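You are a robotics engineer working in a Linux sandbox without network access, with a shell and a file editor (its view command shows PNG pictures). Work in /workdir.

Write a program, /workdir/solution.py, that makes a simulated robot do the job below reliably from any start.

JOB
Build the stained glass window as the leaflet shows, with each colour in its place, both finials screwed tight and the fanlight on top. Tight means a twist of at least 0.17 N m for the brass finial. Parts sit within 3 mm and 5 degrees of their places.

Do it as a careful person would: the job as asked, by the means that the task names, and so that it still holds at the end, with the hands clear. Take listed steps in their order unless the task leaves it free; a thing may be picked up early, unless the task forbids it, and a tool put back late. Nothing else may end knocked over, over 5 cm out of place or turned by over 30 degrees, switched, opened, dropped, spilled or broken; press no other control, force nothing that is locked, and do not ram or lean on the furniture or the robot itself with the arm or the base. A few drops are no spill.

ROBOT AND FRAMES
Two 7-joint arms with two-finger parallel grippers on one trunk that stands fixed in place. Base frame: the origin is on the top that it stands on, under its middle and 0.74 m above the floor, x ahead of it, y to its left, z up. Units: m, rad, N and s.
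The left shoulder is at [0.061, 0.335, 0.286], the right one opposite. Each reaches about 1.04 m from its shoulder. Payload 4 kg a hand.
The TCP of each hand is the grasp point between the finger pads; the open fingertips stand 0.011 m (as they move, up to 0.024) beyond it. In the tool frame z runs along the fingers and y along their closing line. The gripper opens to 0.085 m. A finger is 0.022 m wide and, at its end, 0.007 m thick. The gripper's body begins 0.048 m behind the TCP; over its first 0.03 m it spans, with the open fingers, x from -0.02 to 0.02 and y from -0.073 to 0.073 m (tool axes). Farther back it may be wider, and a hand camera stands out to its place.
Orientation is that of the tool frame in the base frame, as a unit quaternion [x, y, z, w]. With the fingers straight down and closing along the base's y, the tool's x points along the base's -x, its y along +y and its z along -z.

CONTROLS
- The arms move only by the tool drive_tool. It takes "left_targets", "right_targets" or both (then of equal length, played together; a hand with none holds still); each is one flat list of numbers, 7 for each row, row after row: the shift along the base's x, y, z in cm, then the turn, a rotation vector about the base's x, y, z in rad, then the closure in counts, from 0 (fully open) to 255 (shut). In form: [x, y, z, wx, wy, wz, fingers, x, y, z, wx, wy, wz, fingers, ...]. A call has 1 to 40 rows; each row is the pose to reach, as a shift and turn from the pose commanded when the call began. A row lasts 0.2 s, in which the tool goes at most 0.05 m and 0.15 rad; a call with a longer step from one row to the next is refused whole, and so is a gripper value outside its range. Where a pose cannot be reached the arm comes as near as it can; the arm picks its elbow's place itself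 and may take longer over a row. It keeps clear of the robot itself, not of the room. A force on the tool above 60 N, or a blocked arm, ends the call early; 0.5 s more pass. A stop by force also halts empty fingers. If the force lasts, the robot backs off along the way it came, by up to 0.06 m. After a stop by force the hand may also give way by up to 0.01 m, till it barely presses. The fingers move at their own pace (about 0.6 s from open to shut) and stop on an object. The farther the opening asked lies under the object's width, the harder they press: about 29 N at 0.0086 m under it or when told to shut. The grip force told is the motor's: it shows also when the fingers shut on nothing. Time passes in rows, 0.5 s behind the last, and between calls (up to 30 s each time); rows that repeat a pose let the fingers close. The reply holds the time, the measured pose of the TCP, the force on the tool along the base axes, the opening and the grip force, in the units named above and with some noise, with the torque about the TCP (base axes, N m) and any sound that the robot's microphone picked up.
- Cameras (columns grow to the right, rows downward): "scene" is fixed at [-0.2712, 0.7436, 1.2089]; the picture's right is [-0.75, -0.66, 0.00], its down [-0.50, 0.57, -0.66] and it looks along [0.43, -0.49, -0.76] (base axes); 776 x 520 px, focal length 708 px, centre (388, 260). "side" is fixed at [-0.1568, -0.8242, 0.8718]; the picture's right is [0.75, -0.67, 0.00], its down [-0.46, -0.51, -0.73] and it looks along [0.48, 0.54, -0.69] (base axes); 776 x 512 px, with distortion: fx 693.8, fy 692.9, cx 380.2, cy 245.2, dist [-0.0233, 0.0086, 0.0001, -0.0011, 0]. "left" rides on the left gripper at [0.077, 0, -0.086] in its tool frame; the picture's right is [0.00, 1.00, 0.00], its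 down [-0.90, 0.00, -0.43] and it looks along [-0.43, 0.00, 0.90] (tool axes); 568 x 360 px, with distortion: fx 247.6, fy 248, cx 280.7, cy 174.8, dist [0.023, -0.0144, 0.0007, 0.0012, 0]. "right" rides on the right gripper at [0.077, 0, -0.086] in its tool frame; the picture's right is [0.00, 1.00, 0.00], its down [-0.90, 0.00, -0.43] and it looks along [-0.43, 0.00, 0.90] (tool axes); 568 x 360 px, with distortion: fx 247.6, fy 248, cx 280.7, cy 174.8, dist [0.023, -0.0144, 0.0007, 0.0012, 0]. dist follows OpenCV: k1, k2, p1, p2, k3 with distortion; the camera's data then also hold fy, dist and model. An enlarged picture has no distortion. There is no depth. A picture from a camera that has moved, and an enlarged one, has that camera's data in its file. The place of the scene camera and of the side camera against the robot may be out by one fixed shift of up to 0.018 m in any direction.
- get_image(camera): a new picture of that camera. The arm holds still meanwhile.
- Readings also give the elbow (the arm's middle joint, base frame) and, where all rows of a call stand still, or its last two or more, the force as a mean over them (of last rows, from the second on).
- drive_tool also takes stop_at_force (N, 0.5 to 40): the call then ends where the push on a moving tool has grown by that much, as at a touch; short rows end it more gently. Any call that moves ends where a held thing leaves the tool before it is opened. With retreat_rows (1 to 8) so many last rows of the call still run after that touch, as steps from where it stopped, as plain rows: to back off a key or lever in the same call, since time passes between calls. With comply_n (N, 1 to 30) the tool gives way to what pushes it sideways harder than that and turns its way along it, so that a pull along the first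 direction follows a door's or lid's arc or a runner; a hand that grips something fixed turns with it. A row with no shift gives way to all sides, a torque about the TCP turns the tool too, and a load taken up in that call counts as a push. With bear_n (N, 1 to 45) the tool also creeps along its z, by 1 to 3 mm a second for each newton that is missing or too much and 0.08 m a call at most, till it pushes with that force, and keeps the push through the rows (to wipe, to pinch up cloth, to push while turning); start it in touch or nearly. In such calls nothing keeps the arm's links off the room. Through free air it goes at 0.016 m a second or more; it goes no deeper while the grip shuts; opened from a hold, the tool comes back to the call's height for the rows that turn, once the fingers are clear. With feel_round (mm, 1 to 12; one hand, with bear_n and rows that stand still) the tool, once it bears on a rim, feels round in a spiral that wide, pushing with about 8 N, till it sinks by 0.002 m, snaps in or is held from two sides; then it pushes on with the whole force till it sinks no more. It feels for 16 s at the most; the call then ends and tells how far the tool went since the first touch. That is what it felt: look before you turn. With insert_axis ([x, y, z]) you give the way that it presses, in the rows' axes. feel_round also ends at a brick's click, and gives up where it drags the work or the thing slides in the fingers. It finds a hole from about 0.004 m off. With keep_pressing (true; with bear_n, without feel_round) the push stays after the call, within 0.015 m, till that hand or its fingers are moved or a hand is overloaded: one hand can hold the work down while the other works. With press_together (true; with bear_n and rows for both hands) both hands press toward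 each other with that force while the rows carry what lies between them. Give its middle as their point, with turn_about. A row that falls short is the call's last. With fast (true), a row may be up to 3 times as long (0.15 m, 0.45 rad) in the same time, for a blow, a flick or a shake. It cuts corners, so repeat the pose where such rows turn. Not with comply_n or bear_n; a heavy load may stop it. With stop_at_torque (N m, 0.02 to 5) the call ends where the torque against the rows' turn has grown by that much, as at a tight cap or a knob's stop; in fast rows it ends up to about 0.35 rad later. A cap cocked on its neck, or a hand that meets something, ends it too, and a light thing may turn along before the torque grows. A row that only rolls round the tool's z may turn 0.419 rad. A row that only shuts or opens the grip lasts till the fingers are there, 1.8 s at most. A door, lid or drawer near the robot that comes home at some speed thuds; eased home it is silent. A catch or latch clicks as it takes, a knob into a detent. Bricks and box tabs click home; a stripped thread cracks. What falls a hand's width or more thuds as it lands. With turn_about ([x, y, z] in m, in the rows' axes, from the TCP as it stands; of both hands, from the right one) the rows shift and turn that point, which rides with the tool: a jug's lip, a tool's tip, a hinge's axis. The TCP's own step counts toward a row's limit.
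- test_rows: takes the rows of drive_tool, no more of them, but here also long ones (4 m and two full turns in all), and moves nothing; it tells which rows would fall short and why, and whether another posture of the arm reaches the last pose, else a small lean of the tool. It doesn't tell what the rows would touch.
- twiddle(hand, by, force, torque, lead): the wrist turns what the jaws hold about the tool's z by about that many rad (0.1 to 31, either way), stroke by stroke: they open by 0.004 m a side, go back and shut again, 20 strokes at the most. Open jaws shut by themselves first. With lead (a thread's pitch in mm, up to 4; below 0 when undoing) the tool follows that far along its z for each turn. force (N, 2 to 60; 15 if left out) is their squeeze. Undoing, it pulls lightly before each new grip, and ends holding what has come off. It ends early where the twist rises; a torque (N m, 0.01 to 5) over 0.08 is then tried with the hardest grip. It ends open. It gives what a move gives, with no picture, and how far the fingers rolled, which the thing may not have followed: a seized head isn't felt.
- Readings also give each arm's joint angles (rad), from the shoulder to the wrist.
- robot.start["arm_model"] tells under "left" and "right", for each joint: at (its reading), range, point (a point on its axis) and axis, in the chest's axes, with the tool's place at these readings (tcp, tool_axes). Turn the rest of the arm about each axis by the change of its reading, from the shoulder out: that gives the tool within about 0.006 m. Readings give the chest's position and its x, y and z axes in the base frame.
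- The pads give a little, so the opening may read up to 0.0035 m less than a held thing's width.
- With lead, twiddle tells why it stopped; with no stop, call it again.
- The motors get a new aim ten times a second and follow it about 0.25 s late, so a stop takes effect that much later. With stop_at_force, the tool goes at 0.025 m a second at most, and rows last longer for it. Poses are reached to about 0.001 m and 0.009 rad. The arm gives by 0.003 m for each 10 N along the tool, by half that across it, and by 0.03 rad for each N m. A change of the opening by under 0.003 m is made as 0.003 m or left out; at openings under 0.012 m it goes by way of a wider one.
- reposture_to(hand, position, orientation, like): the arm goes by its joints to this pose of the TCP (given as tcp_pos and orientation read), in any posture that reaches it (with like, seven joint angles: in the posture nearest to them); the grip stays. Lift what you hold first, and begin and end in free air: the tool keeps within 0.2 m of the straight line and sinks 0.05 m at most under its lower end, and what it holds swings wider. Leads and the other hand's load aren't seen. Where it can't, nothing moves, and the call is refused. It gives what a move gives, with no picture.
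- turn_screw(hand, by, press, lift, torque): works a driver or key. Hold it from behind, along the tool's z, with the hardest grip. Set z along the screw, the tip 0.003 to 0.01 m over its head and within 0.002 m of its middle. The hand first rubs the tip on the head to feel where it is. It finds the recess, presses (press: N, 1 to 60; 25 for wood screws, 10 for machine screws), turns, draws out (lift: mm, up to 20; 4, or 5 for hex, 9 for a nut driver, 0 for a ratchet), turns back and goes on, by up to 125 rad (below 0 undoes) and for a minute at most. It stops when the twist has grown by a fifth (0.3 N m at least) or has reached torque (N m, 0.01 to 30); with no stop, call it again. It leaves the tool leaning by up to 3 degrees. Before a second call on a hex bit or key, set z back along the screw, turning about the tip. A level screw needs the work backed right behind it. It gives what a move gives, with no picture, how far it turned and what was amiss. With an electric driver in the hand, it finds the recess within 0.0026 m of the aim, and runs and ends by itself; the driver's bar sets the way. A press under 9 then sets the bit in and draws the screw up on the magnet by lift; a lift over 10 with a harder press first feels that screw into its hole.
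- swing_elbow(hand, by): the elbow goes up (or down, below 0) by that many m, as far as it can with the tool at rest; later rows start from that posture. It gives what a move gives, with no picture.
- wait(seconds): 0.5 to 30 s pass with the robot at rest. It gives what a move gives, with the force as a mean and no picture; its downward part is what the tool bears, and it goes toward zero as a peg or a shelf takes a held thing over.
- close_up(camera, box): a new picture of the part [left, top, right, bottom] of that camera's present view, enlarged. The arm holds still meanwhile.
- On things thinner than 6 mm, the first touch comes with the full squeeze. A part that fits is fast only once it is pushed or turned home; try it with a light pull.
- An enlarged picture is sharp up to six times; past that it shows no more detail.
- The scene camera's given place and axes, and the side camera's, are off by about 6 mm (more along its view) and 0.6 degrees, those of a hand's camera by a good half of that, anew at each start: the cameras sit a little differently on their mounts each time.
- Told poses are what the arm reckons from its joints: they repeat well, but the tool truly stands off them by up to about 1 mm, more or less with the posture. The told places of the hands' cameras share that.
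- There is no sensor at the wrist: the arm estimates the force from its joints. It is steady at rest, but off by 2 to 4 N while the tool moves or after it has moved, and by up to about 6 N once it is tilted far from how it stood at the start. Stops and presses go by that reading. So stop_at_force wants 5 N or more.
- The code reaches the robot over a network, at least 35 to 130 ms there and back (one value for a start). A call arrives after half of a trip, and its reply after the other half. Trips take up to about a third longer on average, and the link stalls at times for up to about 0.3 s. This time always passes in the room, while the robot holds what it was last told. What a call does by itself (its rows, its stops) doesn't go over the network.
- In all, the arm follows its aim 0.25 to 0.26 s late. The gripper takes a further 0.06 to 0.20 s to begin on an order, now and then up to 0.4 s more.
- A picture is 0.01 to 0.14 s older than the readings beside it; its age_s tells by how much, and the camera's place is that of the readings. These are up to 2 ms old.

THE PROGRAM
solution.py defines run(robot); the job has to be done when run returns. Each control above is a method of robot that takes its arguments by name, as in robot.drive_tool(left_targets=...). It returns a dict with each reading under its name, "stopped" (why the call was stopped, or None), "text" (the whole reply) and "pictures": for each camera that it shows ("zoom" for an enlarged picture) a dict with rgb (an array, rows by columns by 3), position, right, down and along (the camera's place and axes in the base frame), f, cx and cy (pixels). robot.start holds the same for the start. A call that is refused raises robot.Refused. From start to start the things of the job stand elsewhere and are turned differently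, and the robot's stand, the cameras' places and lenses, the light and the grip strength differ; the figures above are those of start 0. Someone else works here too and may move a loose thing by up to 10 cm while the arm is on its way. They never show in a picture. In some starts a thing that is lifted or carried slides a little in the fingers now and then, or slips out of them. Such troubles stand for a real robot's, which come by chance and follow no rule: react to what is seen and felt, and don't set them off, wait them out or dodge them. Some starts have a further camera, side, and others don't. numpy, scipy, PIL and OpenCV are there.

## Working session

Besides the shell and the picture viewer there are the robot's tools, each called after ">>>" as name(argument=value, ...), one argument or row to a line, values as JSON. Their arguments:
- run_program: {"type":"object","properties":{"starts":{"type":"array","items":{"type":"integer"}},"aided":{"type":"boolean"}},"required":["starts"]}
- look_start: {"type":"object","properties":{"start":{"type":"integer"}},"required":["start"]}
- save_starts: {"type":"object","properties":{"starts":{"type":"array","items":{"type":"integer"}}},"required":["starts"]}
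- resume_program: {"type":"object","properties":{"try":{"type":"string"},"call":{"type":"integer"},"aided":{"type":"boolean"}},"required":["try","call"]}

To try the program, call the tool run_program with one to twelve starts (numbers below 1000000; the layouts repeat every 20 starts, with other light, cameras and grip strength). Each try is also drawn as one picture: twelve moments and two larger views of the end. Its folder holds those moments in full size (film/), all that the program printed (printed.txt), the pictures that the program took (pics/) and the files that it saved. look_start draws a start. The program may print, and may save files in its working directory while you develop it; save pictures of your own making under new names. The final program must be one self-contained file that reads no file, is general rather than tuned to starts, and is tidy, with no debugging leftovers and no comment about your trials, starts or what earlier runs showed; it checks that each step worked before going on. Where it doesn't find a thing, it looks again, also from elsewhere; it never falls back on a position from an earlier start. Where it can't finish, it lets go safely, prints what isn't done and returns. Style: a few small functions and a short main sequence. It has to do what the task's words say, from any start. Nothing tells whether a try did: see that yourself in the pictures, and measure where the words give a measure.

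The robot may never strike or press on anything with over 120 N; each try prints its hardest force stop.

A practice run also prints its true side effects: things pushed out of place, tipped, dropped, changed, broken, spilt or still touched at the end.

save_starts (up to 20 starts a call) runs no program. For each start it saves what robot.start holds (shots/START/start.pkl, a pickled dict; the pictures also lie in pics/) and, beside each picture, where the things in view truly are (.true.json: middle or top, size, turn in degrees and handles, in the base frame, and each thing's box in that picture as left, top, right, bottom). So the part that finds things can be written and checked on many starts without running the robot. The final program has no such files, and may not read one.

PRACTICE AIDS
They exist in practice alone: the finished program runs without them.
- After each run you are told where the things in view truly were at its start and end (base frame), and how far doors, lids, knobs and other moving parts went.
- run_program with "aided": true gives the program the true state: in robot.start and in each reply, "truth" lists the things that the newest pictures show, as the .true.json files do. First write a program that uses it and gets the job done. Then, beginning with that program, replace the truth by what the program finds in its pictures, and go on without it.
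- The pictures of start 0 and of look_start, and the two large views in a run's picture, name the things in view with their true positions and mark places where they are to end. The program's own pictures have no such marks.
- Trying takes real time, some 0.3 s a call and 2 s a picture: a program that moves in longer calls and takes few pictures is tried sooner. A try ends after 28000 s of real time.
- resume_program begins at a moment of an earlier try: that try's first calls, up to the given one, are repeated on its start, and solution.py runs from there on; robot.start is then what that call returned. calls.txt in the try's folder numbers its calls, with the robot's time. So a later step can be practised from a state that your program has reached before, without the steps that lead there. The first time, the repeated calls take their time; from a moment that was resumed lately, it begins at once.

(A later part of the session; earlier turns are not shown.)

```bash
cd /workdir && ls && wc -l src/*.py && cat exp/hooks.py && cat exp/mix.py && cat mk sm pr py
```

```text
__pycache__
ba.py
dev.py
exp
geo.py
m1.py
m2.py
mk
mont.py
old
pics
pr
py
runs
see.py
shots
sm
solution.py
src
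start0
tmp
vlog.py
  121 src/1_geometry.py
  185 src/2_vision.py
  237 src/3_search.py
  157 src/4_arm.py
  184 src/5_bench.py
  191 src/6_plan.py
  298 src/7_act.py
 1373 total

# ======================= dev hooks =======================
import pickle, time, traceback
np.set_printoptions(precision=2, suppress=True, linewidth=200)
LOG, STATE = [], dict(tag="", truth=None, time=0, calls=0, bench=None, seen={})
def six(T): return np.r_[T[:3,3], Rotation.from_matrix(T[:3,:3]).as_rotvec(degrees=True)]
def say(*a): print("#%d t=%.0f" % (STATE["calls"], STATE["time"]), *a)
class Spy:
    def __init__(s, robot): s._r = robot; s.start = robot.start; s.Refused = robot.Refused
    def __getattr__(s, name):
        f = getattr(s._r, name)
        def call(**kw):
            STATE["calls"] += 1
            try: r = f(**kw)
            except s.Refused as e:
                say("   REFUSED", name, str(e)[:200]); raise
            if "time" in r: STATE["time"] = r["time"]
            if r.get("truth"): STATE["truth"] = r["truth"]
            if name in ("swing_elbow", "reposture_to"):
                a = next(a for a in STATE["bench"].arms if a.name == kw["hand"])
                if name == "swing_elbow" or abs(a.joints[0]) > 2 or abs(a.joints[2]) > 1.5: say("    posture", name, a.name, np.array(a.joints), a.elbow, "->", np.array(r[a.name + "_joint angles"]), np.array(r[a.name + "_elbow"]) * 1000, "tcp moved", (np.array(r[a.name + "_tcp_pos"]) * 1000 - a.pose[:3, 3]).round(1))
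            if name != "test_rows":
                extra = [l for l in r["text"].split("\n") if l.startswith("heard") or "out of reach" in l]
                if name == "twiddle": extra = [l for l in r["text"].split("\n") if "rolled" in l or "heard" in l] + [r[kw["hand"] + "_tcp_pos"].__repr__()]
                if r.get("stopped") or extra: say("   ", name, (r.get("stopped") or "")[:70], [e[:260] for e in extra])
            elif "every row is in reach" not in r["text"]: say("    unreachable:", r["text"][:110].replace("\n", " "))
            return r
        return call
def scene(b): return [(p.kind, p.pose, p.colour, getattr(p.bearer, "name", None) or getattr(p.bearer, "kind", None), p.local) for p in [b.frame, b.leaflet, *b.built, *b.loose] if p] if b else []
OUT = open("log.pks", "wb")
def flush():
    if LOG and LOG[-1]: pickle.dump(LOG[-1], OUT); OUT.flush(); LOG[-1] = None
_view_init = View.__init__
def _logged(self, picture, arm):
    _view_init(self, picture, arm); self.index = len(LOG)
    flush()
    LOG.append(dict(tag=STATE["tag"], hand=arm.name, pose=arm.pose, width=arm.width, pic=picture, error=arm.camera_error, truth=STATE["truth"], call=STATE["calls"], time=STATE["time"], before=scene(STATE["bench"])))
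View.__init__ = _logged
_bench_init = Bench.__init__
def _bi(self, robot): _bench_init(self, robot); STATE["bench"] = self
Bench.__init__ = _bi
def wrap(name, before=None, after=None, tag=False):
    f = globals()[name]
    def g(*a, **k):
        old = STATE["tag"]
        if tag: STATE["tag"] = name
        memo = before(*a, **k) if before else None
        try: r = f(*a, **k)
        finally:
            STATE["tag"] = old
            if tag and LOG and LOG[-1]: LOG[-1].setdefault("after", scene(STATE["bench"]))
        if after: after(r, memo, *a, **k)
        return r
    globals()[name] = g
def true_off(part):
    c = [(norm(np.array(t["centre"]) * 1000 - part.middle), t) for t in STATE["truth"] or [] if part.kind in t["name"]]
    if not c: return ""
    d, t = min(c, key=lambda e: e[0])
    return "true-est %s tilt %s" % (np.array(t["centre"]) * 1000 - part.middle, t.get("tilt")) if d < 40 else "no truth near"
QUAL = []
wrap("fit", after=lambda r, m, part, *a, **k: QUAL.append(round(float(r), 2)))
wrap("identify", after=lambda r, m, p, *a: setattr(p, "quality", float(r)))
wrap("sits", after=lambda r, m, b, p, v, n: len(v) > 1 and say("sits in survey", p, r, QUAL[-1]))
wrap("sweep", tag=True); wrap("calibrate", tag=True, after=lambda r, m, arm, frame, v: say("calibrated", arm.name, round(r, 2), six(arm.camera_error), six(frame.pose)))
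def _surveyed(r, m, b, stray):
    say("survey: frame", six(b.frame.pose)[[0, 1, 5]], "leaflet", six(b.leaflet.pose)[[0, 1, 5]], len(b.loose), "loose of", len(b.open_places), "pic", len(LOG) - 1)
    for p in b.loose:
        if p.kind not in ("pane", "bar") or p.pose[2, 2] < .99 or getattr(p, "quality", 1) < .6: say("    ", p, p.middle.round(), "up", p.pose[:3, 2], round(getattr(p, "quality", 0), 2), true_off(p))
wrap("survey", after=_surveyed, tag=True)
wrap("advance", before=lambda b, place: say("==== place", place, place.local[1:3, 3]))
wrap("look_round", tag=True)
def _ident(r, m, part, views, others):
    if STATE["tag"] == "inspect":
        say("inspected", part, "q", round(r, 2), "moved", (part.middle - m[0]).round(1), "turned", round(angle(m[1][:3, 2], part.pose[:3, 2])), round(angle(m[1][:3, 0], part.pose[:3, 0])), "up", part.pose[:3, 2], true_off(part), "pics", views[0].index, views[-1].index, len(views))
        LOG[-1]["after"] = scene(STATE["bench"])
wrap("identify", before=lambda p, *a: (p.middle, p.pose), after=_ident)
wrap("inspect", tag=True)
wrap("pick", tag=True, before=lambda b, p, lift: say("pick", p.arm.name, p.part, p.part.middle.round(), p.purpose, "approach", p.hand[:3, 2], "cam", p.hand[:3, 0], "goal", p.goal[:3, 3].round()), after=lambda r, m, b, p, lift: say("picked w=%.1f" % p.arm.width, "off plan", (inv(p.held) @ p.part.local)[:3, 3]) if r else print("fingers blocked"))
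wrap("look_at_window", before=lambda b, *a: b.frame.pose, after=lambda r, m, b, *a: say("   frame q", QUAL[-1], "moved", six(inv(m) @ b.frame.pose)[[0, 1, 2, 5]], "pic", r.index))
wrap("see_held", before=lambda b, arm, v: arm.held.local, after=lambda r, m, b, arm, v: say("   held q", QUAL[-1], "moved", six(inv(m) @ arm.held.local), true_off(arm.held)))
wrap("leaning", after=lambda r, m, b, place, v: place.kind == "pane" and say("   lean", r[:2]))
wrap("lower_in", tag=True, after=lambda r, m, b, arm, place, *a: say("   in" if r else "   NOT IN", (inv(place.pose) @ arm.held.pose)[:3, 3]))
wrap("is_filled", tag=True, after=lambda r, m, b, arm, place: say("   filled" if r else "   NOT FILLED", "q", QUAL[-1], true_off(place)))
wrap("set_down", tag=True, before=lambda b, arm, goal: say("set down", arm.held, six(goal)))
wrap("sound", before=lambda arm, *a: arm.held.local, after=lambda r, m, arm, *a: say("   sounded", six(inv(m) @ arm.held.local)[:3]))
wrap("screw_on", after=lambda r, m, *a: say("   screwed", r))
def dump():
    flush(); print("peak MB", __import__("resource").getrusage(0).ru_maxrss // 1024, "cpu", round(time.process_time())); print("\n" * 3000)
class Enough(BaseException): pass
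def _limit(b):
    STATE["n"] = STATE.get("n", 0) + 1
    if STATE["n"] > LIMIT: raise Enough
wrap("let_go", before=_limit)
def run(robot):
    t = time.time()
    try: build(Spy(robot))
    except Enough: print("ENOUGH")
    except Exception: traceback.print_exc(file=__import__("sys").stdout)
    finally: print("real", round(time.time() - t)); dump()
LIMIT = 3
SIG = {3: [0.4593, 0.0213, 0.3645, 0.5229, -0.4934, 0.2881], 8: [0.4533, 0.0794, 0.3074, 0.5299, -0.4812, 0.2873], 5: [0.4566, 0.0515, 0.3643, 0.4543, -0.2987, 0.3228], 17: [0.4588, 0.0398, 0.3653, 0.4572, -0.3583, 0.2929], 9: [0.5435, 0.0061, 0.2894, 0.5049, -0.4498, 0.2736], 2: [0.5378, 0.0776, 0.3122, 0.379, -0.2605, 0.3465], 11: [0.3691, 0.0736, 0.3563, 0.4027, -0.3653, 0.2998], 13: [0.4599, 0.0005, 0.3643, 0.4377, -0.3226, 0.3169], 6: [0.541, 0.0521, 0.2983, 0.3858, -0.2519, 0.3588], 14: [0.4561, 0.0597, 0.3651, 0.5077, -0.3961, 0.257], 19: [0.4566, 0.0536, 0.3643, 0.3925, -0.3764, 0.35], 7: [0.4583, -0.0374, 0.3652, 0.4793, -0.439, 0.3248], 0: [0.5366, 0.0851, 0.306, 0.308, -0.7236, 0.264], 10: [0.4563, 0.0556, 0.3648, 0.4268, -0.338, 0.2957], 18: [0.4525, 0.081, 0.3542, 0.4563, -0.2966, 0.2706], 15: [0.5406, 0.0546, 0.303, 0.3707, -0.2718, 0.3554], 12: [0.54, 0.0641, 0.31, 0.397, -0.3714, 0.3364], 16: [0.452, 0.0817, 0.3415, 0.4473, -0.3088, 0.2758], 4: [0.459, 0.03, 0.3644, 0.5381, -0.407, 0.2942], 1: [0.4598, 0.0068, 0.3649, 0.46, -0.4017, 0.3641]}
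LIMIT, MODE, DROPS = 12, {}, Counter()
_run = run
def run(robot):
    here = np.r_[robot.start["left_tcp_pos"], robot.start["right_tcp_pos"]]
    MODE.update(next((MODES[k] for k in SIG if k in MODES and norm(here - SIG[k]) < 0.002), MODES.get("*", {})))
    globals()["LIMIT"] = MODE.get("limit", LIMIT)
    _run(robot)
_see = see_held
def see_held(bench, arm, view):
    kind = arm.held.kind
    DROPS[kind] += 1
    if DROPS[kind] in MODE.get("drop", {}).get(kind, ()):
        say("DROPPING", kind); print("dropped on purpose")
        arm.robot.drive_tool(**{arm.name + "_targets": [0, 0, 0, 0, 0, 0, 150] * 2})
        arm.open(0); arm.move(shift(z=5) @ arm.aim)
    return _see(bench, arm, view)
_advance = advance
def advance(bench, place):
    fallen = any(p.kind == "pane" and p.pose[2, 2] < 0.9 for p in bench.loose)
    if place.kind in MODE.get("skip", ()) and (place.kind != "pane" or len(bench.built) >= 3 + MODE.get("panes", 0) and not fallen):
        bench.open_places[:] = [p for p in bench.open_places if p.kind != place.kind]
        return
    _advance(bench, place)
def _torque(r, m, arm):
    if not (r and MODE.get("torque")): return
    arm.open(0)
    base = arm.pose
    for a in (0, .01, .02, .03, .045, .06, .09, .12, 0.1):
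        goal = base @ turn(z=np.degrees(a))
        rep = arm.read(arm.robot.drive_tool(**arm.rows([goal] * 4))); arm.aim = goal
        say("    torque test", a, "turned %.3f" % np.radians(six(inv(base) @ arm.pose)[5]), rep[arm.name + "_ft_torque"])
wrap("screw_on", after=_torque)
_advance2, NADV = advance, [0]
def advance(bench, place):
    NADV[0] += 1
    what = MODE.get("fool", {}).get(NADV[0])
    if what:
        say("FOOLING", what); print("fooled on purpose")
        for p in ([bench.frame] if what[0] == "frame" else [p for p in bench.loose if p.kind == what[0]]):
            p.local = shift(*what[1:3]) @ p.local @ turn(z=what[3])
    _advance2(bench, place)
_pick, NPICK = pick, Counter()
def pick(bench, plan, lift):
    r = _pick(bench, plan, lift)
    arm, kind = plan.arm, plan.part.kind
    if r and plan.purpose == "build" and plan.part.home is not None:
        NPICK[kind] += 1
        off = MODE.get("tip", {}).get((kind, NPICK[kind]))
        if off:
            say("TIPPING", kind); print("dropped on purpose")
            arm.move(shift(*off) @ arm.aim)
            arm.robot.drive_tool(**{arm.name + "_targets": [0, 0, 0, 0, 0, 0, 150] * 2})
            arm.open(0); arm.move(shift(z=5) @ arm.aim)
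    return r
def _prebuilt(r, m, b, views):
    for _ in range(MODE.pop("built", 0)): b.built.append(b.open_places.pop(0))
wrap("find_frame", after=_prebuilt)
wrap("drag", tag=True, before=lambda b, p: say("drag", p.arm.name, p.part, p.part.middle.round(), "->", Part(p.part.kind, p.goal).middle.round()))
wrap("square_up", before=lambda b, bar: bar.pose, after=lambda r, m, b, bar: say("   squared by %.1f" % six(inv(m) @ bar.pose)[5]))
#!/bin/bash
# mk 'MODES dict'
cd /workdir; (cat src/*.py exp/hooks.py exp/mix.py; echo "MODES = ${1:-dict()}") > solution.py; python3 -m py_compile solution.py
#!/usr/bin/env python3
# sm RUN [context]: compact summary of runs
import sys,glob,re
n=int(sys.argv[2]) if len(sys.argv)>2 else 2
for d in sorted(glob.glob(f'/workdir/runs/{sys.argv[1]}*'),key=lambda d:(d.split('_')[0],int(d.split('start')[-1].split('_')[0]))):
    L=[l.rstrip() for l in open(d+'/printed.txt') if l.strip()]
    said={};seq=[];out=[];last=0;keep=[]
    for l in L:
        m=re.match(r'#(\d+) t=(\d+) +(.*)',l)
        if not m:
            if l.startswith(('real','peak')): seq.append(l.replace('peak MB','MB')); continue
            if l.startswith('The window'): seq.append('BUILT'); continue
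            said[l]=said.get(l,0)+1
            if said[l]>2: keep=[]; seq.append('!'); continue
            out+=['      '+k[:175] for k in keep[-n:] if n]+['   !! '+l[:200]]; keep=[]; seq.append('!'); continue
        c,t,s=int(m[1]),m[2],m[3]
        if not re.match(r'frame q|unreachable|posture|drive_tool stopped in row \d+ \(\w+ hand\): the force|twiddle  ',s): keep.append(re.sub(' +',' ',l))
        if s.startswith('held q'):
            last=c; v=[float(x) for x in re.search(r'\[(.*?)\]',s)[1].split()]
            if abs(v[2])>4: seq.append('s%.0f'%-v[2])
        if s.startswith('sounded'): last=c; seq.append('snd'+re.search(r'\[(.*?)\]',s)[1].split()[2])
        if s.startswith('pick '): kind=re.search('bar|pane|rail|finial|fanlight',s)[0][:2]; seq+=[kind+':'+p for p in('set down','hand over') if p in s]
        if s.startswith('in '): k=(c-last-2)//3; seq.append(kind+(str(k) if k>0 else ''))
        if s.startswith('NOT IN'): seq.append(kind+'X')
    print(d.split('/')[-1],'t='+t,' '.join(seq)); 
    for o in out: print(o)
#!/bin/bash
# pr RUN [grep -v pattern]
for d in /workdir/runs/$1*; do echo "--- $d"; grep -v '^$' $d/printed.txt | grep -v "${2:-^$}" | cut -c1-${W:-200}; done
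#!/bin/bash
cd /workdir; rm -f tmp/a.png; OMP_NUM_THREADS=1 OPENBLAS_NUM_THREADS=1 PYTHONPATH=/workdir:$PYTHONPATH exec python3 "$@"
```

```bash
cd /workdir && cat src/1_geometry.py src/2_vision.py
```

```text
"""Builds the stained glass window of the leaflet.

Lengths are in mm, poses are 4 x 4 matrices in the base frame. A part's own axes are those it has in
the window: x across the window, y along it, z up, with the origin under its middle.
"""
import contextlib
import functools
import itertools
from collections import Counter, namedtuple

import cv2
import numpy as np
from numpy.linalg import inv, norm
from scipy.spatial import ConvexHull
from scipy.spatial.transform import Rotation


# ---------------------------------------------------------------- poses and shapes

def pose_of(position, rotation):
    pose = np.eye(4)
    pose[:3, :3], pose[:3, 3] = rotation.as_matrix(), position
    return pose


def shift(x=0.0, y=0.0, z=0.0):
    return pose_of((x, y, z), Rotation.identity())


def turn(x=0.0, y=0.0, z=0.0):
    return pose_of((0, 0, 0), Rotation.from_rotvec((x, y, z), degrees=True))


def motion(six):
    """The pose for a shift in mm followed by a rotation vector in degrees."""
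    return shift(*six[:3]) @ turn(*six[3:])


def carry(pose, points):
    return np.asarray(points, float) @ pose[:3, :3].T + pose[:3, 3]


def gap(start, end):
    """The shift (mm) and the turn (rad) from one pose to another, in base axes."""
    return end[:3, 3] - start[:3, 3], Rotation.from_matrix(end[:3, :3] @ start[:3, :3].T).as_rotvec()


def between(start, end, step, twist):
    """Poses on the straight way from start to end, at most step mm and twist rad apart."""
    way, spin = gap(start, end)
    count = int(max(norm(way) / step, norm(spin) / twist)) + 1
    first = Rotation.from_matrix(start[:3, :3])
    return [pose_of(start[:3, 3] + way * k, Rotation.from_rotvec(spin * k) * first)
            for k in np.arange(1, count + 1) / count]


def turned(pose, rotation):
    """A pose turned on the spot by a rotation in base axes."""
    return pose_of(pose[:3, 3], rotation * Rotation.from_matrix(pose[:3, :3]))


def angle(a, b):
    return np.degrees(np.arccos(np.clip(np.dot(a, b) / norm(a) / norm(b), -1, 1)))


def box(xs, ys, zs):
    """Corners of a box; a single number stands for plus and minus that much."""
    return np.array(list(itertools.product(*[(-s, s) if np.isscalar(s) else s for s in (xs, ys, zs)])), float)


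def lathe(*rings, y=0.0, sides=12):
    """Corners of an upright round solid, from (radius, height) pairs."""
    turns = np.arange(sides) * 2 * np.pi / sides
    return np.array([(r * np.cos(a), y + r * np.sin(a), z) for r, z in rings for a in turns])


class Shape:
    """A union of convex solids, with points sampled along their edges."""

    def __init__(self, *solids, spacing=2.5):
        self.solids, self.corners, self.planes, samples = solids, np.vstack(solids), [], []
        self.middle = (self.corners.min(0) + self.corners.max(0)) / 2
        self.radius = norm(self.corners - self.middle, axis=1).max()
        for solid in solids:
            hull = ConvexHull(solid)
            normals = hull.equations[:, :3]
            self.planes.append(np.unique(hull.equations.round(4), axis=0))
            for i, j in ((i, j) for i, near in enumerate(hull.neighbors) for j in near if i < j):
                if normals[i] @ normals[j] < 0.9999:
                    a, b = solid[np.intersect1d(hull.simplices[i], hull.simplices[j])]
                    count = int(norm(b - a) / spacing) + 2
                    samples += [(a + (b - a) * (k + 0.5) / count, (b - a) / norm(b - a), normals[i], normals[j])
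                                for k in range(count)]
        self.edges, self.tangents, self.left_faces, self.right_faces = np.array(samples).transpose(1, 0, 2)

    def distance(self, points):
        """About how far points lie outside the shape (below 0: inside)."""
        return np.min([(points @ planes[:, :3].T + planes[:, 3]).max(1) for planes in self.planes], axis=0)


PITCH = 60.5       # from bar to bar
POST_Y = 125.0     # from the frame's middle to a stud
SILL_TOP, POST_TOP, RAIL_TOP = 30.0, 180.0, 194.0
FOOT = 14.0        # the straight part under the fanlight's arc
ARC = [(x, 75 * np.cos(a), FOOT + 75 * np.sin(a)) for x in (-3.1, 3.1) for a in np.linspace(0, np.pi, 25)]
SHAPES = {
    "frame": Shape(np.vstack([box(19.5, 146, (23, 25.5)), box(9, 135, (14, SILL_TOP))]),
                   *[box(9, (113 * s, 135 * s), (SILL_TOP, POST_TOP)) for s in (-1, 1)],
                   *[lathe((3, POST_TOP), (3, 204.5), y=POST_Y * s) for s in (-1, 1)]),
    "bar": Shape(np.vstack([box(6, 2, (0,)), box(8.8, 4.8, (6, 23))]), box(9, 8.8, (23, 173.8)),
                 lathe((2.5, 173.8), (2.5, 181), (0.6, 186.5), sides=8)),
    "pane": Shape(box(3.1, 24.8, (0.3, 49.7))),
    "lying pane": Shape(box(25, 25, (8, 14))),
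    "rail": Shape(box(12, 140, (0, 14)), box(9.5, 81.5, (14, 24))),
    "slot": Shape(box(3.6, 76, (23.5, 24))),
    "finial": Shape(lathe((9, 0), (9, 3), (6, 7)), lathe((6, 7), (12.3, 12.5), (12.3, 23.5), (0.8, 39.3))),
    "fanlight": Shape(np.vstack([box(3.1, 75, (0,)), ARC])),
    "slab": Shape(box(50, 165, (0, 24)), spacing=8),
    "leaflet": Shape(np.vstack([box((0, 170), 212, (0,)), box((150, 155), 212, (265,))]), spacing=8),
    "drawings": Shape(*[carry(turn(y=30), box(4, *spans)) for spans in (((68, 138), (28, 75)), ((-180, -19), (38, 59)))]),
}


# ---------------------------------------------------------------- pictures

class Part:
    """A thing with a pose, told from whatever bears it: the table (None), the frame or a hand."""

    def __init__(self, kind, local, bearer=None, colour=None, shape=None):
        self.kind, self.local, self.bearer, self.colour = kind, local, bearer, colour
        self.shape, self.home = shape or SHAPES[kind], None

    def __str__(self):
        return f"{self.colour} {self.kind}" if self.colour else self.kind

    @property
    def pose(self):
        return self.local if self.bearer is None else self.bearer.pose @ self.local

    @property
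    def middle(self):
        return carry(self.pose, self.shape.middle)

    @property
    def bottom(self):
        return carry(self.pose, self.shape.corners)[:, 2].min()

    def put(self, pose, bearer):
        self.bearer, self.local = bearer, pose if bearer is None else inv(bearer.pose) @ pose

    def solids(self):
        return [carry(self.pose, solid) for solid in self.shape.solids]


def separation(one, other):
    """About how far two things are apart, up to 40 mm."""
    if norm(one.middle - other.middle) > one.shape.radius + other.shape.radius + 40:
        return 40.0
    least = 40.0
    for a, b in ((one, other), (other, one)):
        points = carry(inv(b.pose) @ a.pose, a.shape.edges)
        points = points[((points > b.shape.corners.min(0) - 40) & (points < b.shape.corners.max(0) + 40)).all(1)]
        least = b.shape.distance(points).min(initial=least)
    return least


class View:
    """A picture from a hand's camera, free of distortion, with the fingers masked out."""

    def __init__(self, picture, arm):
        self.arm, self.hand = arm, arm.pose
        axes = np.array([picture[key] for key in ("right", "down", "along")]).T
        self.told = pose_of(1000 * np.array(picture["position"]), Rotation.from_matrix(axes))
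        self.lens = np.array([[picture["f"], 0, picture["cx"] - 0.5],
                              [0, picture.get("fy", picture["f"]), picture["cy"] - 0.5], [0, 0, 1]])
        rgb = cv2.undistort(np.float32(picture["rgb"]), self.lens, np.array(picture.get("dist", [0.0] * 5)))
        rgb = cv2.GaussianBlur(rgb, (0, 0), 0.7)
        self.rgb, self.logs = np.uint8(rgb + 0.5), np.log(rgb + 4)
        self.masked = self.draw([carry(arm.pose, solid) for solid in fingers(arm.width, 3)])
        self.masked[:3], self.masked[-3:], self.masked[:, :3], self.masked[:, -3:] = 1, 1, 1, 1

    @property
    def pose(self):
        return self.told @ self.arm.camera_error

    def project(self, points):
        """The pixels and depths of points."""
        inside = carry(inv(self.pose), points)
        depth = np.maximum(inside[:, 2], 3.0)
        return inside[:, :2] / depth[:, None] * self.lens.diagonal()[:2] + self.lens[:2, 2], depth

    def draw(self, solids):
        """A mask of the pixels that convex solids cover."""
        mask = np.zeros(self.rgb.shape[:2], np.uint8)
        for solid in solids:
            pixels, depth = self.project(solid)
            if depth.max() > 20:
                outline = cv2.convexHull(np.clip(pixels, -8000, 8000).astype(np.float32))
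                cv2.fillConvexPoly(mask, np.round(outline * 4).astype(np.int32), 1, shift=2)
        return mask

    def shows(self, points):
        return sample(self.masked, self.project(points)[0]) == 0

    def hidden(self, part, others):
        """A mask of where the fingers or other parts keep a part's outline from showing."""
        return self.masked | self.draw([solid for other in others if other is not part for solid in other.solids()])


def sample(image, pixels):
    """An image's values at pixels; beyond its border the border's own."""
    index = np.clip(np.rint(pixels), 0, np.array(image.shape[1::-1]) - 1).astype(int)
    return image[index[..., 1], index[..., 0]]


def outline(view, part, covered):
    """Where the part should stand out against a bright ground: points, their pixels and outward normals."""
    shape, pose = part.shape, part.pose
    rays = shape.edges - carry(inv(pose), view.pose[:3, 3])
    rim = (rays * shape.left_faces).sum(1) * (rays * shape.right_faces).sum(1) < 0
    if part.bearer is None and part.kind in ("bar", "pane", "fanlight") and pose[2, 2] > 0.9:
        rim &= shape.edges[:, 2] > 14      # the foot is hidden in its holder
    points = carry(pose, shape.edges[rim])
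    pixels, depth = view.project(points)
    along = view.project(carry(pose, (shape.edges + shape.tangents)[rim]))[0] - pixels
    outward = view.project(carry(pose, (shape.edges + shape.left_faces + shape.right_faces)[rim]))[0] - pixels
    normals = along[:, ::-1] * (1, -1) / (norm(along, axis=1, keepdims=True) + 1e-9)
    normals *= np.sign((normals * outward).sum(1, keepdims=True))
    scale = view.lens[0, 0] / depth
    probes = pixels[:, None] + normals[:, None] * np.stack([2 + 0 * scale, 3 + 1.5 * scale], 1)[..., None]
    clear = ~sample(covered, probes).any(1) & (sample(view.masked, pixels) == 0)
    return points[clear], pixels[clear], normals[clear], scale[clear]


def edge_offsets(view, pixels, normals, reach, part):
    """How far along its normal, within reach pixels, each pixel meets the end of a part's wood or brass."""
    steps = np.arange(-np.ceil(reach.max()) - 2.5, np.ceil(reach.max()) + 2.6, 0.5)
    lines = (pixels[:, None] + normals[:, None] * steps[:, None]).astype(np.float32)
    rgb, logs = (np.float32(cv2.remap(image, lines, None, cv2.INTER_LINEAR, borderMode=cv2.BORDER_REPLICATE))
                 for image in (view.rgb, view.logs))
    change = norm(rgb[:, 5:-1] - rgb[:, 1:-5], axis=2)
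    inner, outer = rgb[:, 2:-6], rgb[:, 6:-2]
    contrast = change[:, 1:-1] / (norm(inner + outer, axis=2) + 35)
    # Only the tint tells a part from its shadow: it is higher for wood or brass than for the table and the trays.
    shadowed = part.kind != "slot" and not isinstance(part.bearer, Arm)
    tint = logs @ np.float32([0, 1, -1] if part.kind == "finial" else [shadowed, -2 * shadowed, shadowed])
    fading = np.maximum(tint[:, :-8], tint[:, 2:-6]) - tint[:, 8:]      # a pane's rim is narrow
    likely = np.clip(fading / 0.2 + 0.2 * (outer[..., 2] > inner[..., 2]), 0, 1)
    if part.kind == "finial":      # the green slab is much like brass
        likely *= rgb[:, :-8, 0] > 1.06 * rgb[:, :-8, 1]
    peaks = (change[:, 1:-1] >= change[:, :-2]) & (change[:, 1:-1] > change[:, 2:])
    merit = peaks * contrast * likely * np.maximum(1 - (steps[4:-4] / (reach[:, None] + 0.5)) ** 2, 0)
    rows, best = np.arange(len(pixels)), merit.argmax(1)
    before, peak, after = (change[rows, best + k] for k in range(3))
    offsets = steps[best + 4] + 0.25 * (after - before) / np.maximum(2 * peak - before - after, 1e-6)
    return np.where(merit.max(1) > 0.03, offsets, np.nan)


def misfits(view, part, hidden, reach):
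    """The outline's misfit in mm, with its points and the directions in space that it is measured in."""
    points, pixels, normals, scale = outline(view, part, hidden | view.draw(part.solids()))
    if not len(points):
        return np.zeros(0), points, points, scale
    offsets = edge_offsets(view, pixels, normals, np.maximum(reach * scale, 2), part)
    inside = carry(inv(view.pose), points)
    directions = np.c_[normals, -(normals * inside[:, :2]).sum(1) / inside[:, 2]] @ view.pose[:3, :3].T
    return offsets / scale, points, directions, scale


def leverage(pose, points, directions):
    """How a small motion about a pose's axes moves points in their directions."""
    turning = np.cross(points - pose[:3, 3], directions) * np.radians(1)
    return np.c_[directions @ pose[:3, :3], turning @ pose[:3, :3]]


def fit(part, views, others, slack, pivot=None, reach=6.0, arm=None):
    """Moves the part until its outline lies on the views' edges; returns the share that does.

    slack is how far it may be off, in mm and degrees, about its pivot. With an arm, the error of that
    arm's camera is fitted as well, such that it stays lined up with the fingertips.
    """
    about, tips = shift(*(part.shape.middle if pivot is None else pivot)), shift(0, 22, 108)
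    stiffness = 1 / np.r_[slack, np.array([0.001, 3, 3, 0.4, 0.4, 0.4]) * (1 if arm else 1e-6)] ** 2
    moved, masks = np.zeros(12), [view.hidden(part, others) for view in views]
    for width in reach * np.array([1, 1, 0.7, 0.5, 0.35, 0.25, 0.2]):
        matrix, wanted = np.diag(stiffness), -stiffness * moved
        for view, hidden in zip(views, masks):
            offsets, points, directions, scale = misfits(view, part, hidden, width)
            rows = np.c_[leverage(part.pose @ about, points, directions), -leverage(view.pose @ tips, points, directions)]
            noise = 0.3 + 0.7 / scale
            weights = np.nan_to_num(1 / (1 + (offsets / np.maximum(width / 2, 0.5 / scale)) ** 2) ** 2 / noise ** 2)
            matrix += rows.T @ (rows * weights[:, None])
            wanted += rows.T @ (weights * np.nan_to_num(offsets))
        change = np.linalg.solve(matrix, wanted)
        moved += change
        part.local = part.local @ about @ motion(change[:6]) @ inv(about)
        if arm:
            arm.camera_error = arm.camera_error @ tips @ motion(change[6:]) @ inv(tips)
    return agreement(part, views, masks)


def agreement(part, views, masks):
    """The share of the part's outline that lies on an edge in the views."""
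    found = [misfits(view, part, hidden, 1.5) for view, hidden in zip(views, masks)]
    close = np.concatenate([np.abs(offsets) < 0.5 + 0.7 / scale for offsets, _, _, scale in found])
    return close.sum() / (len(close) + 5)
```

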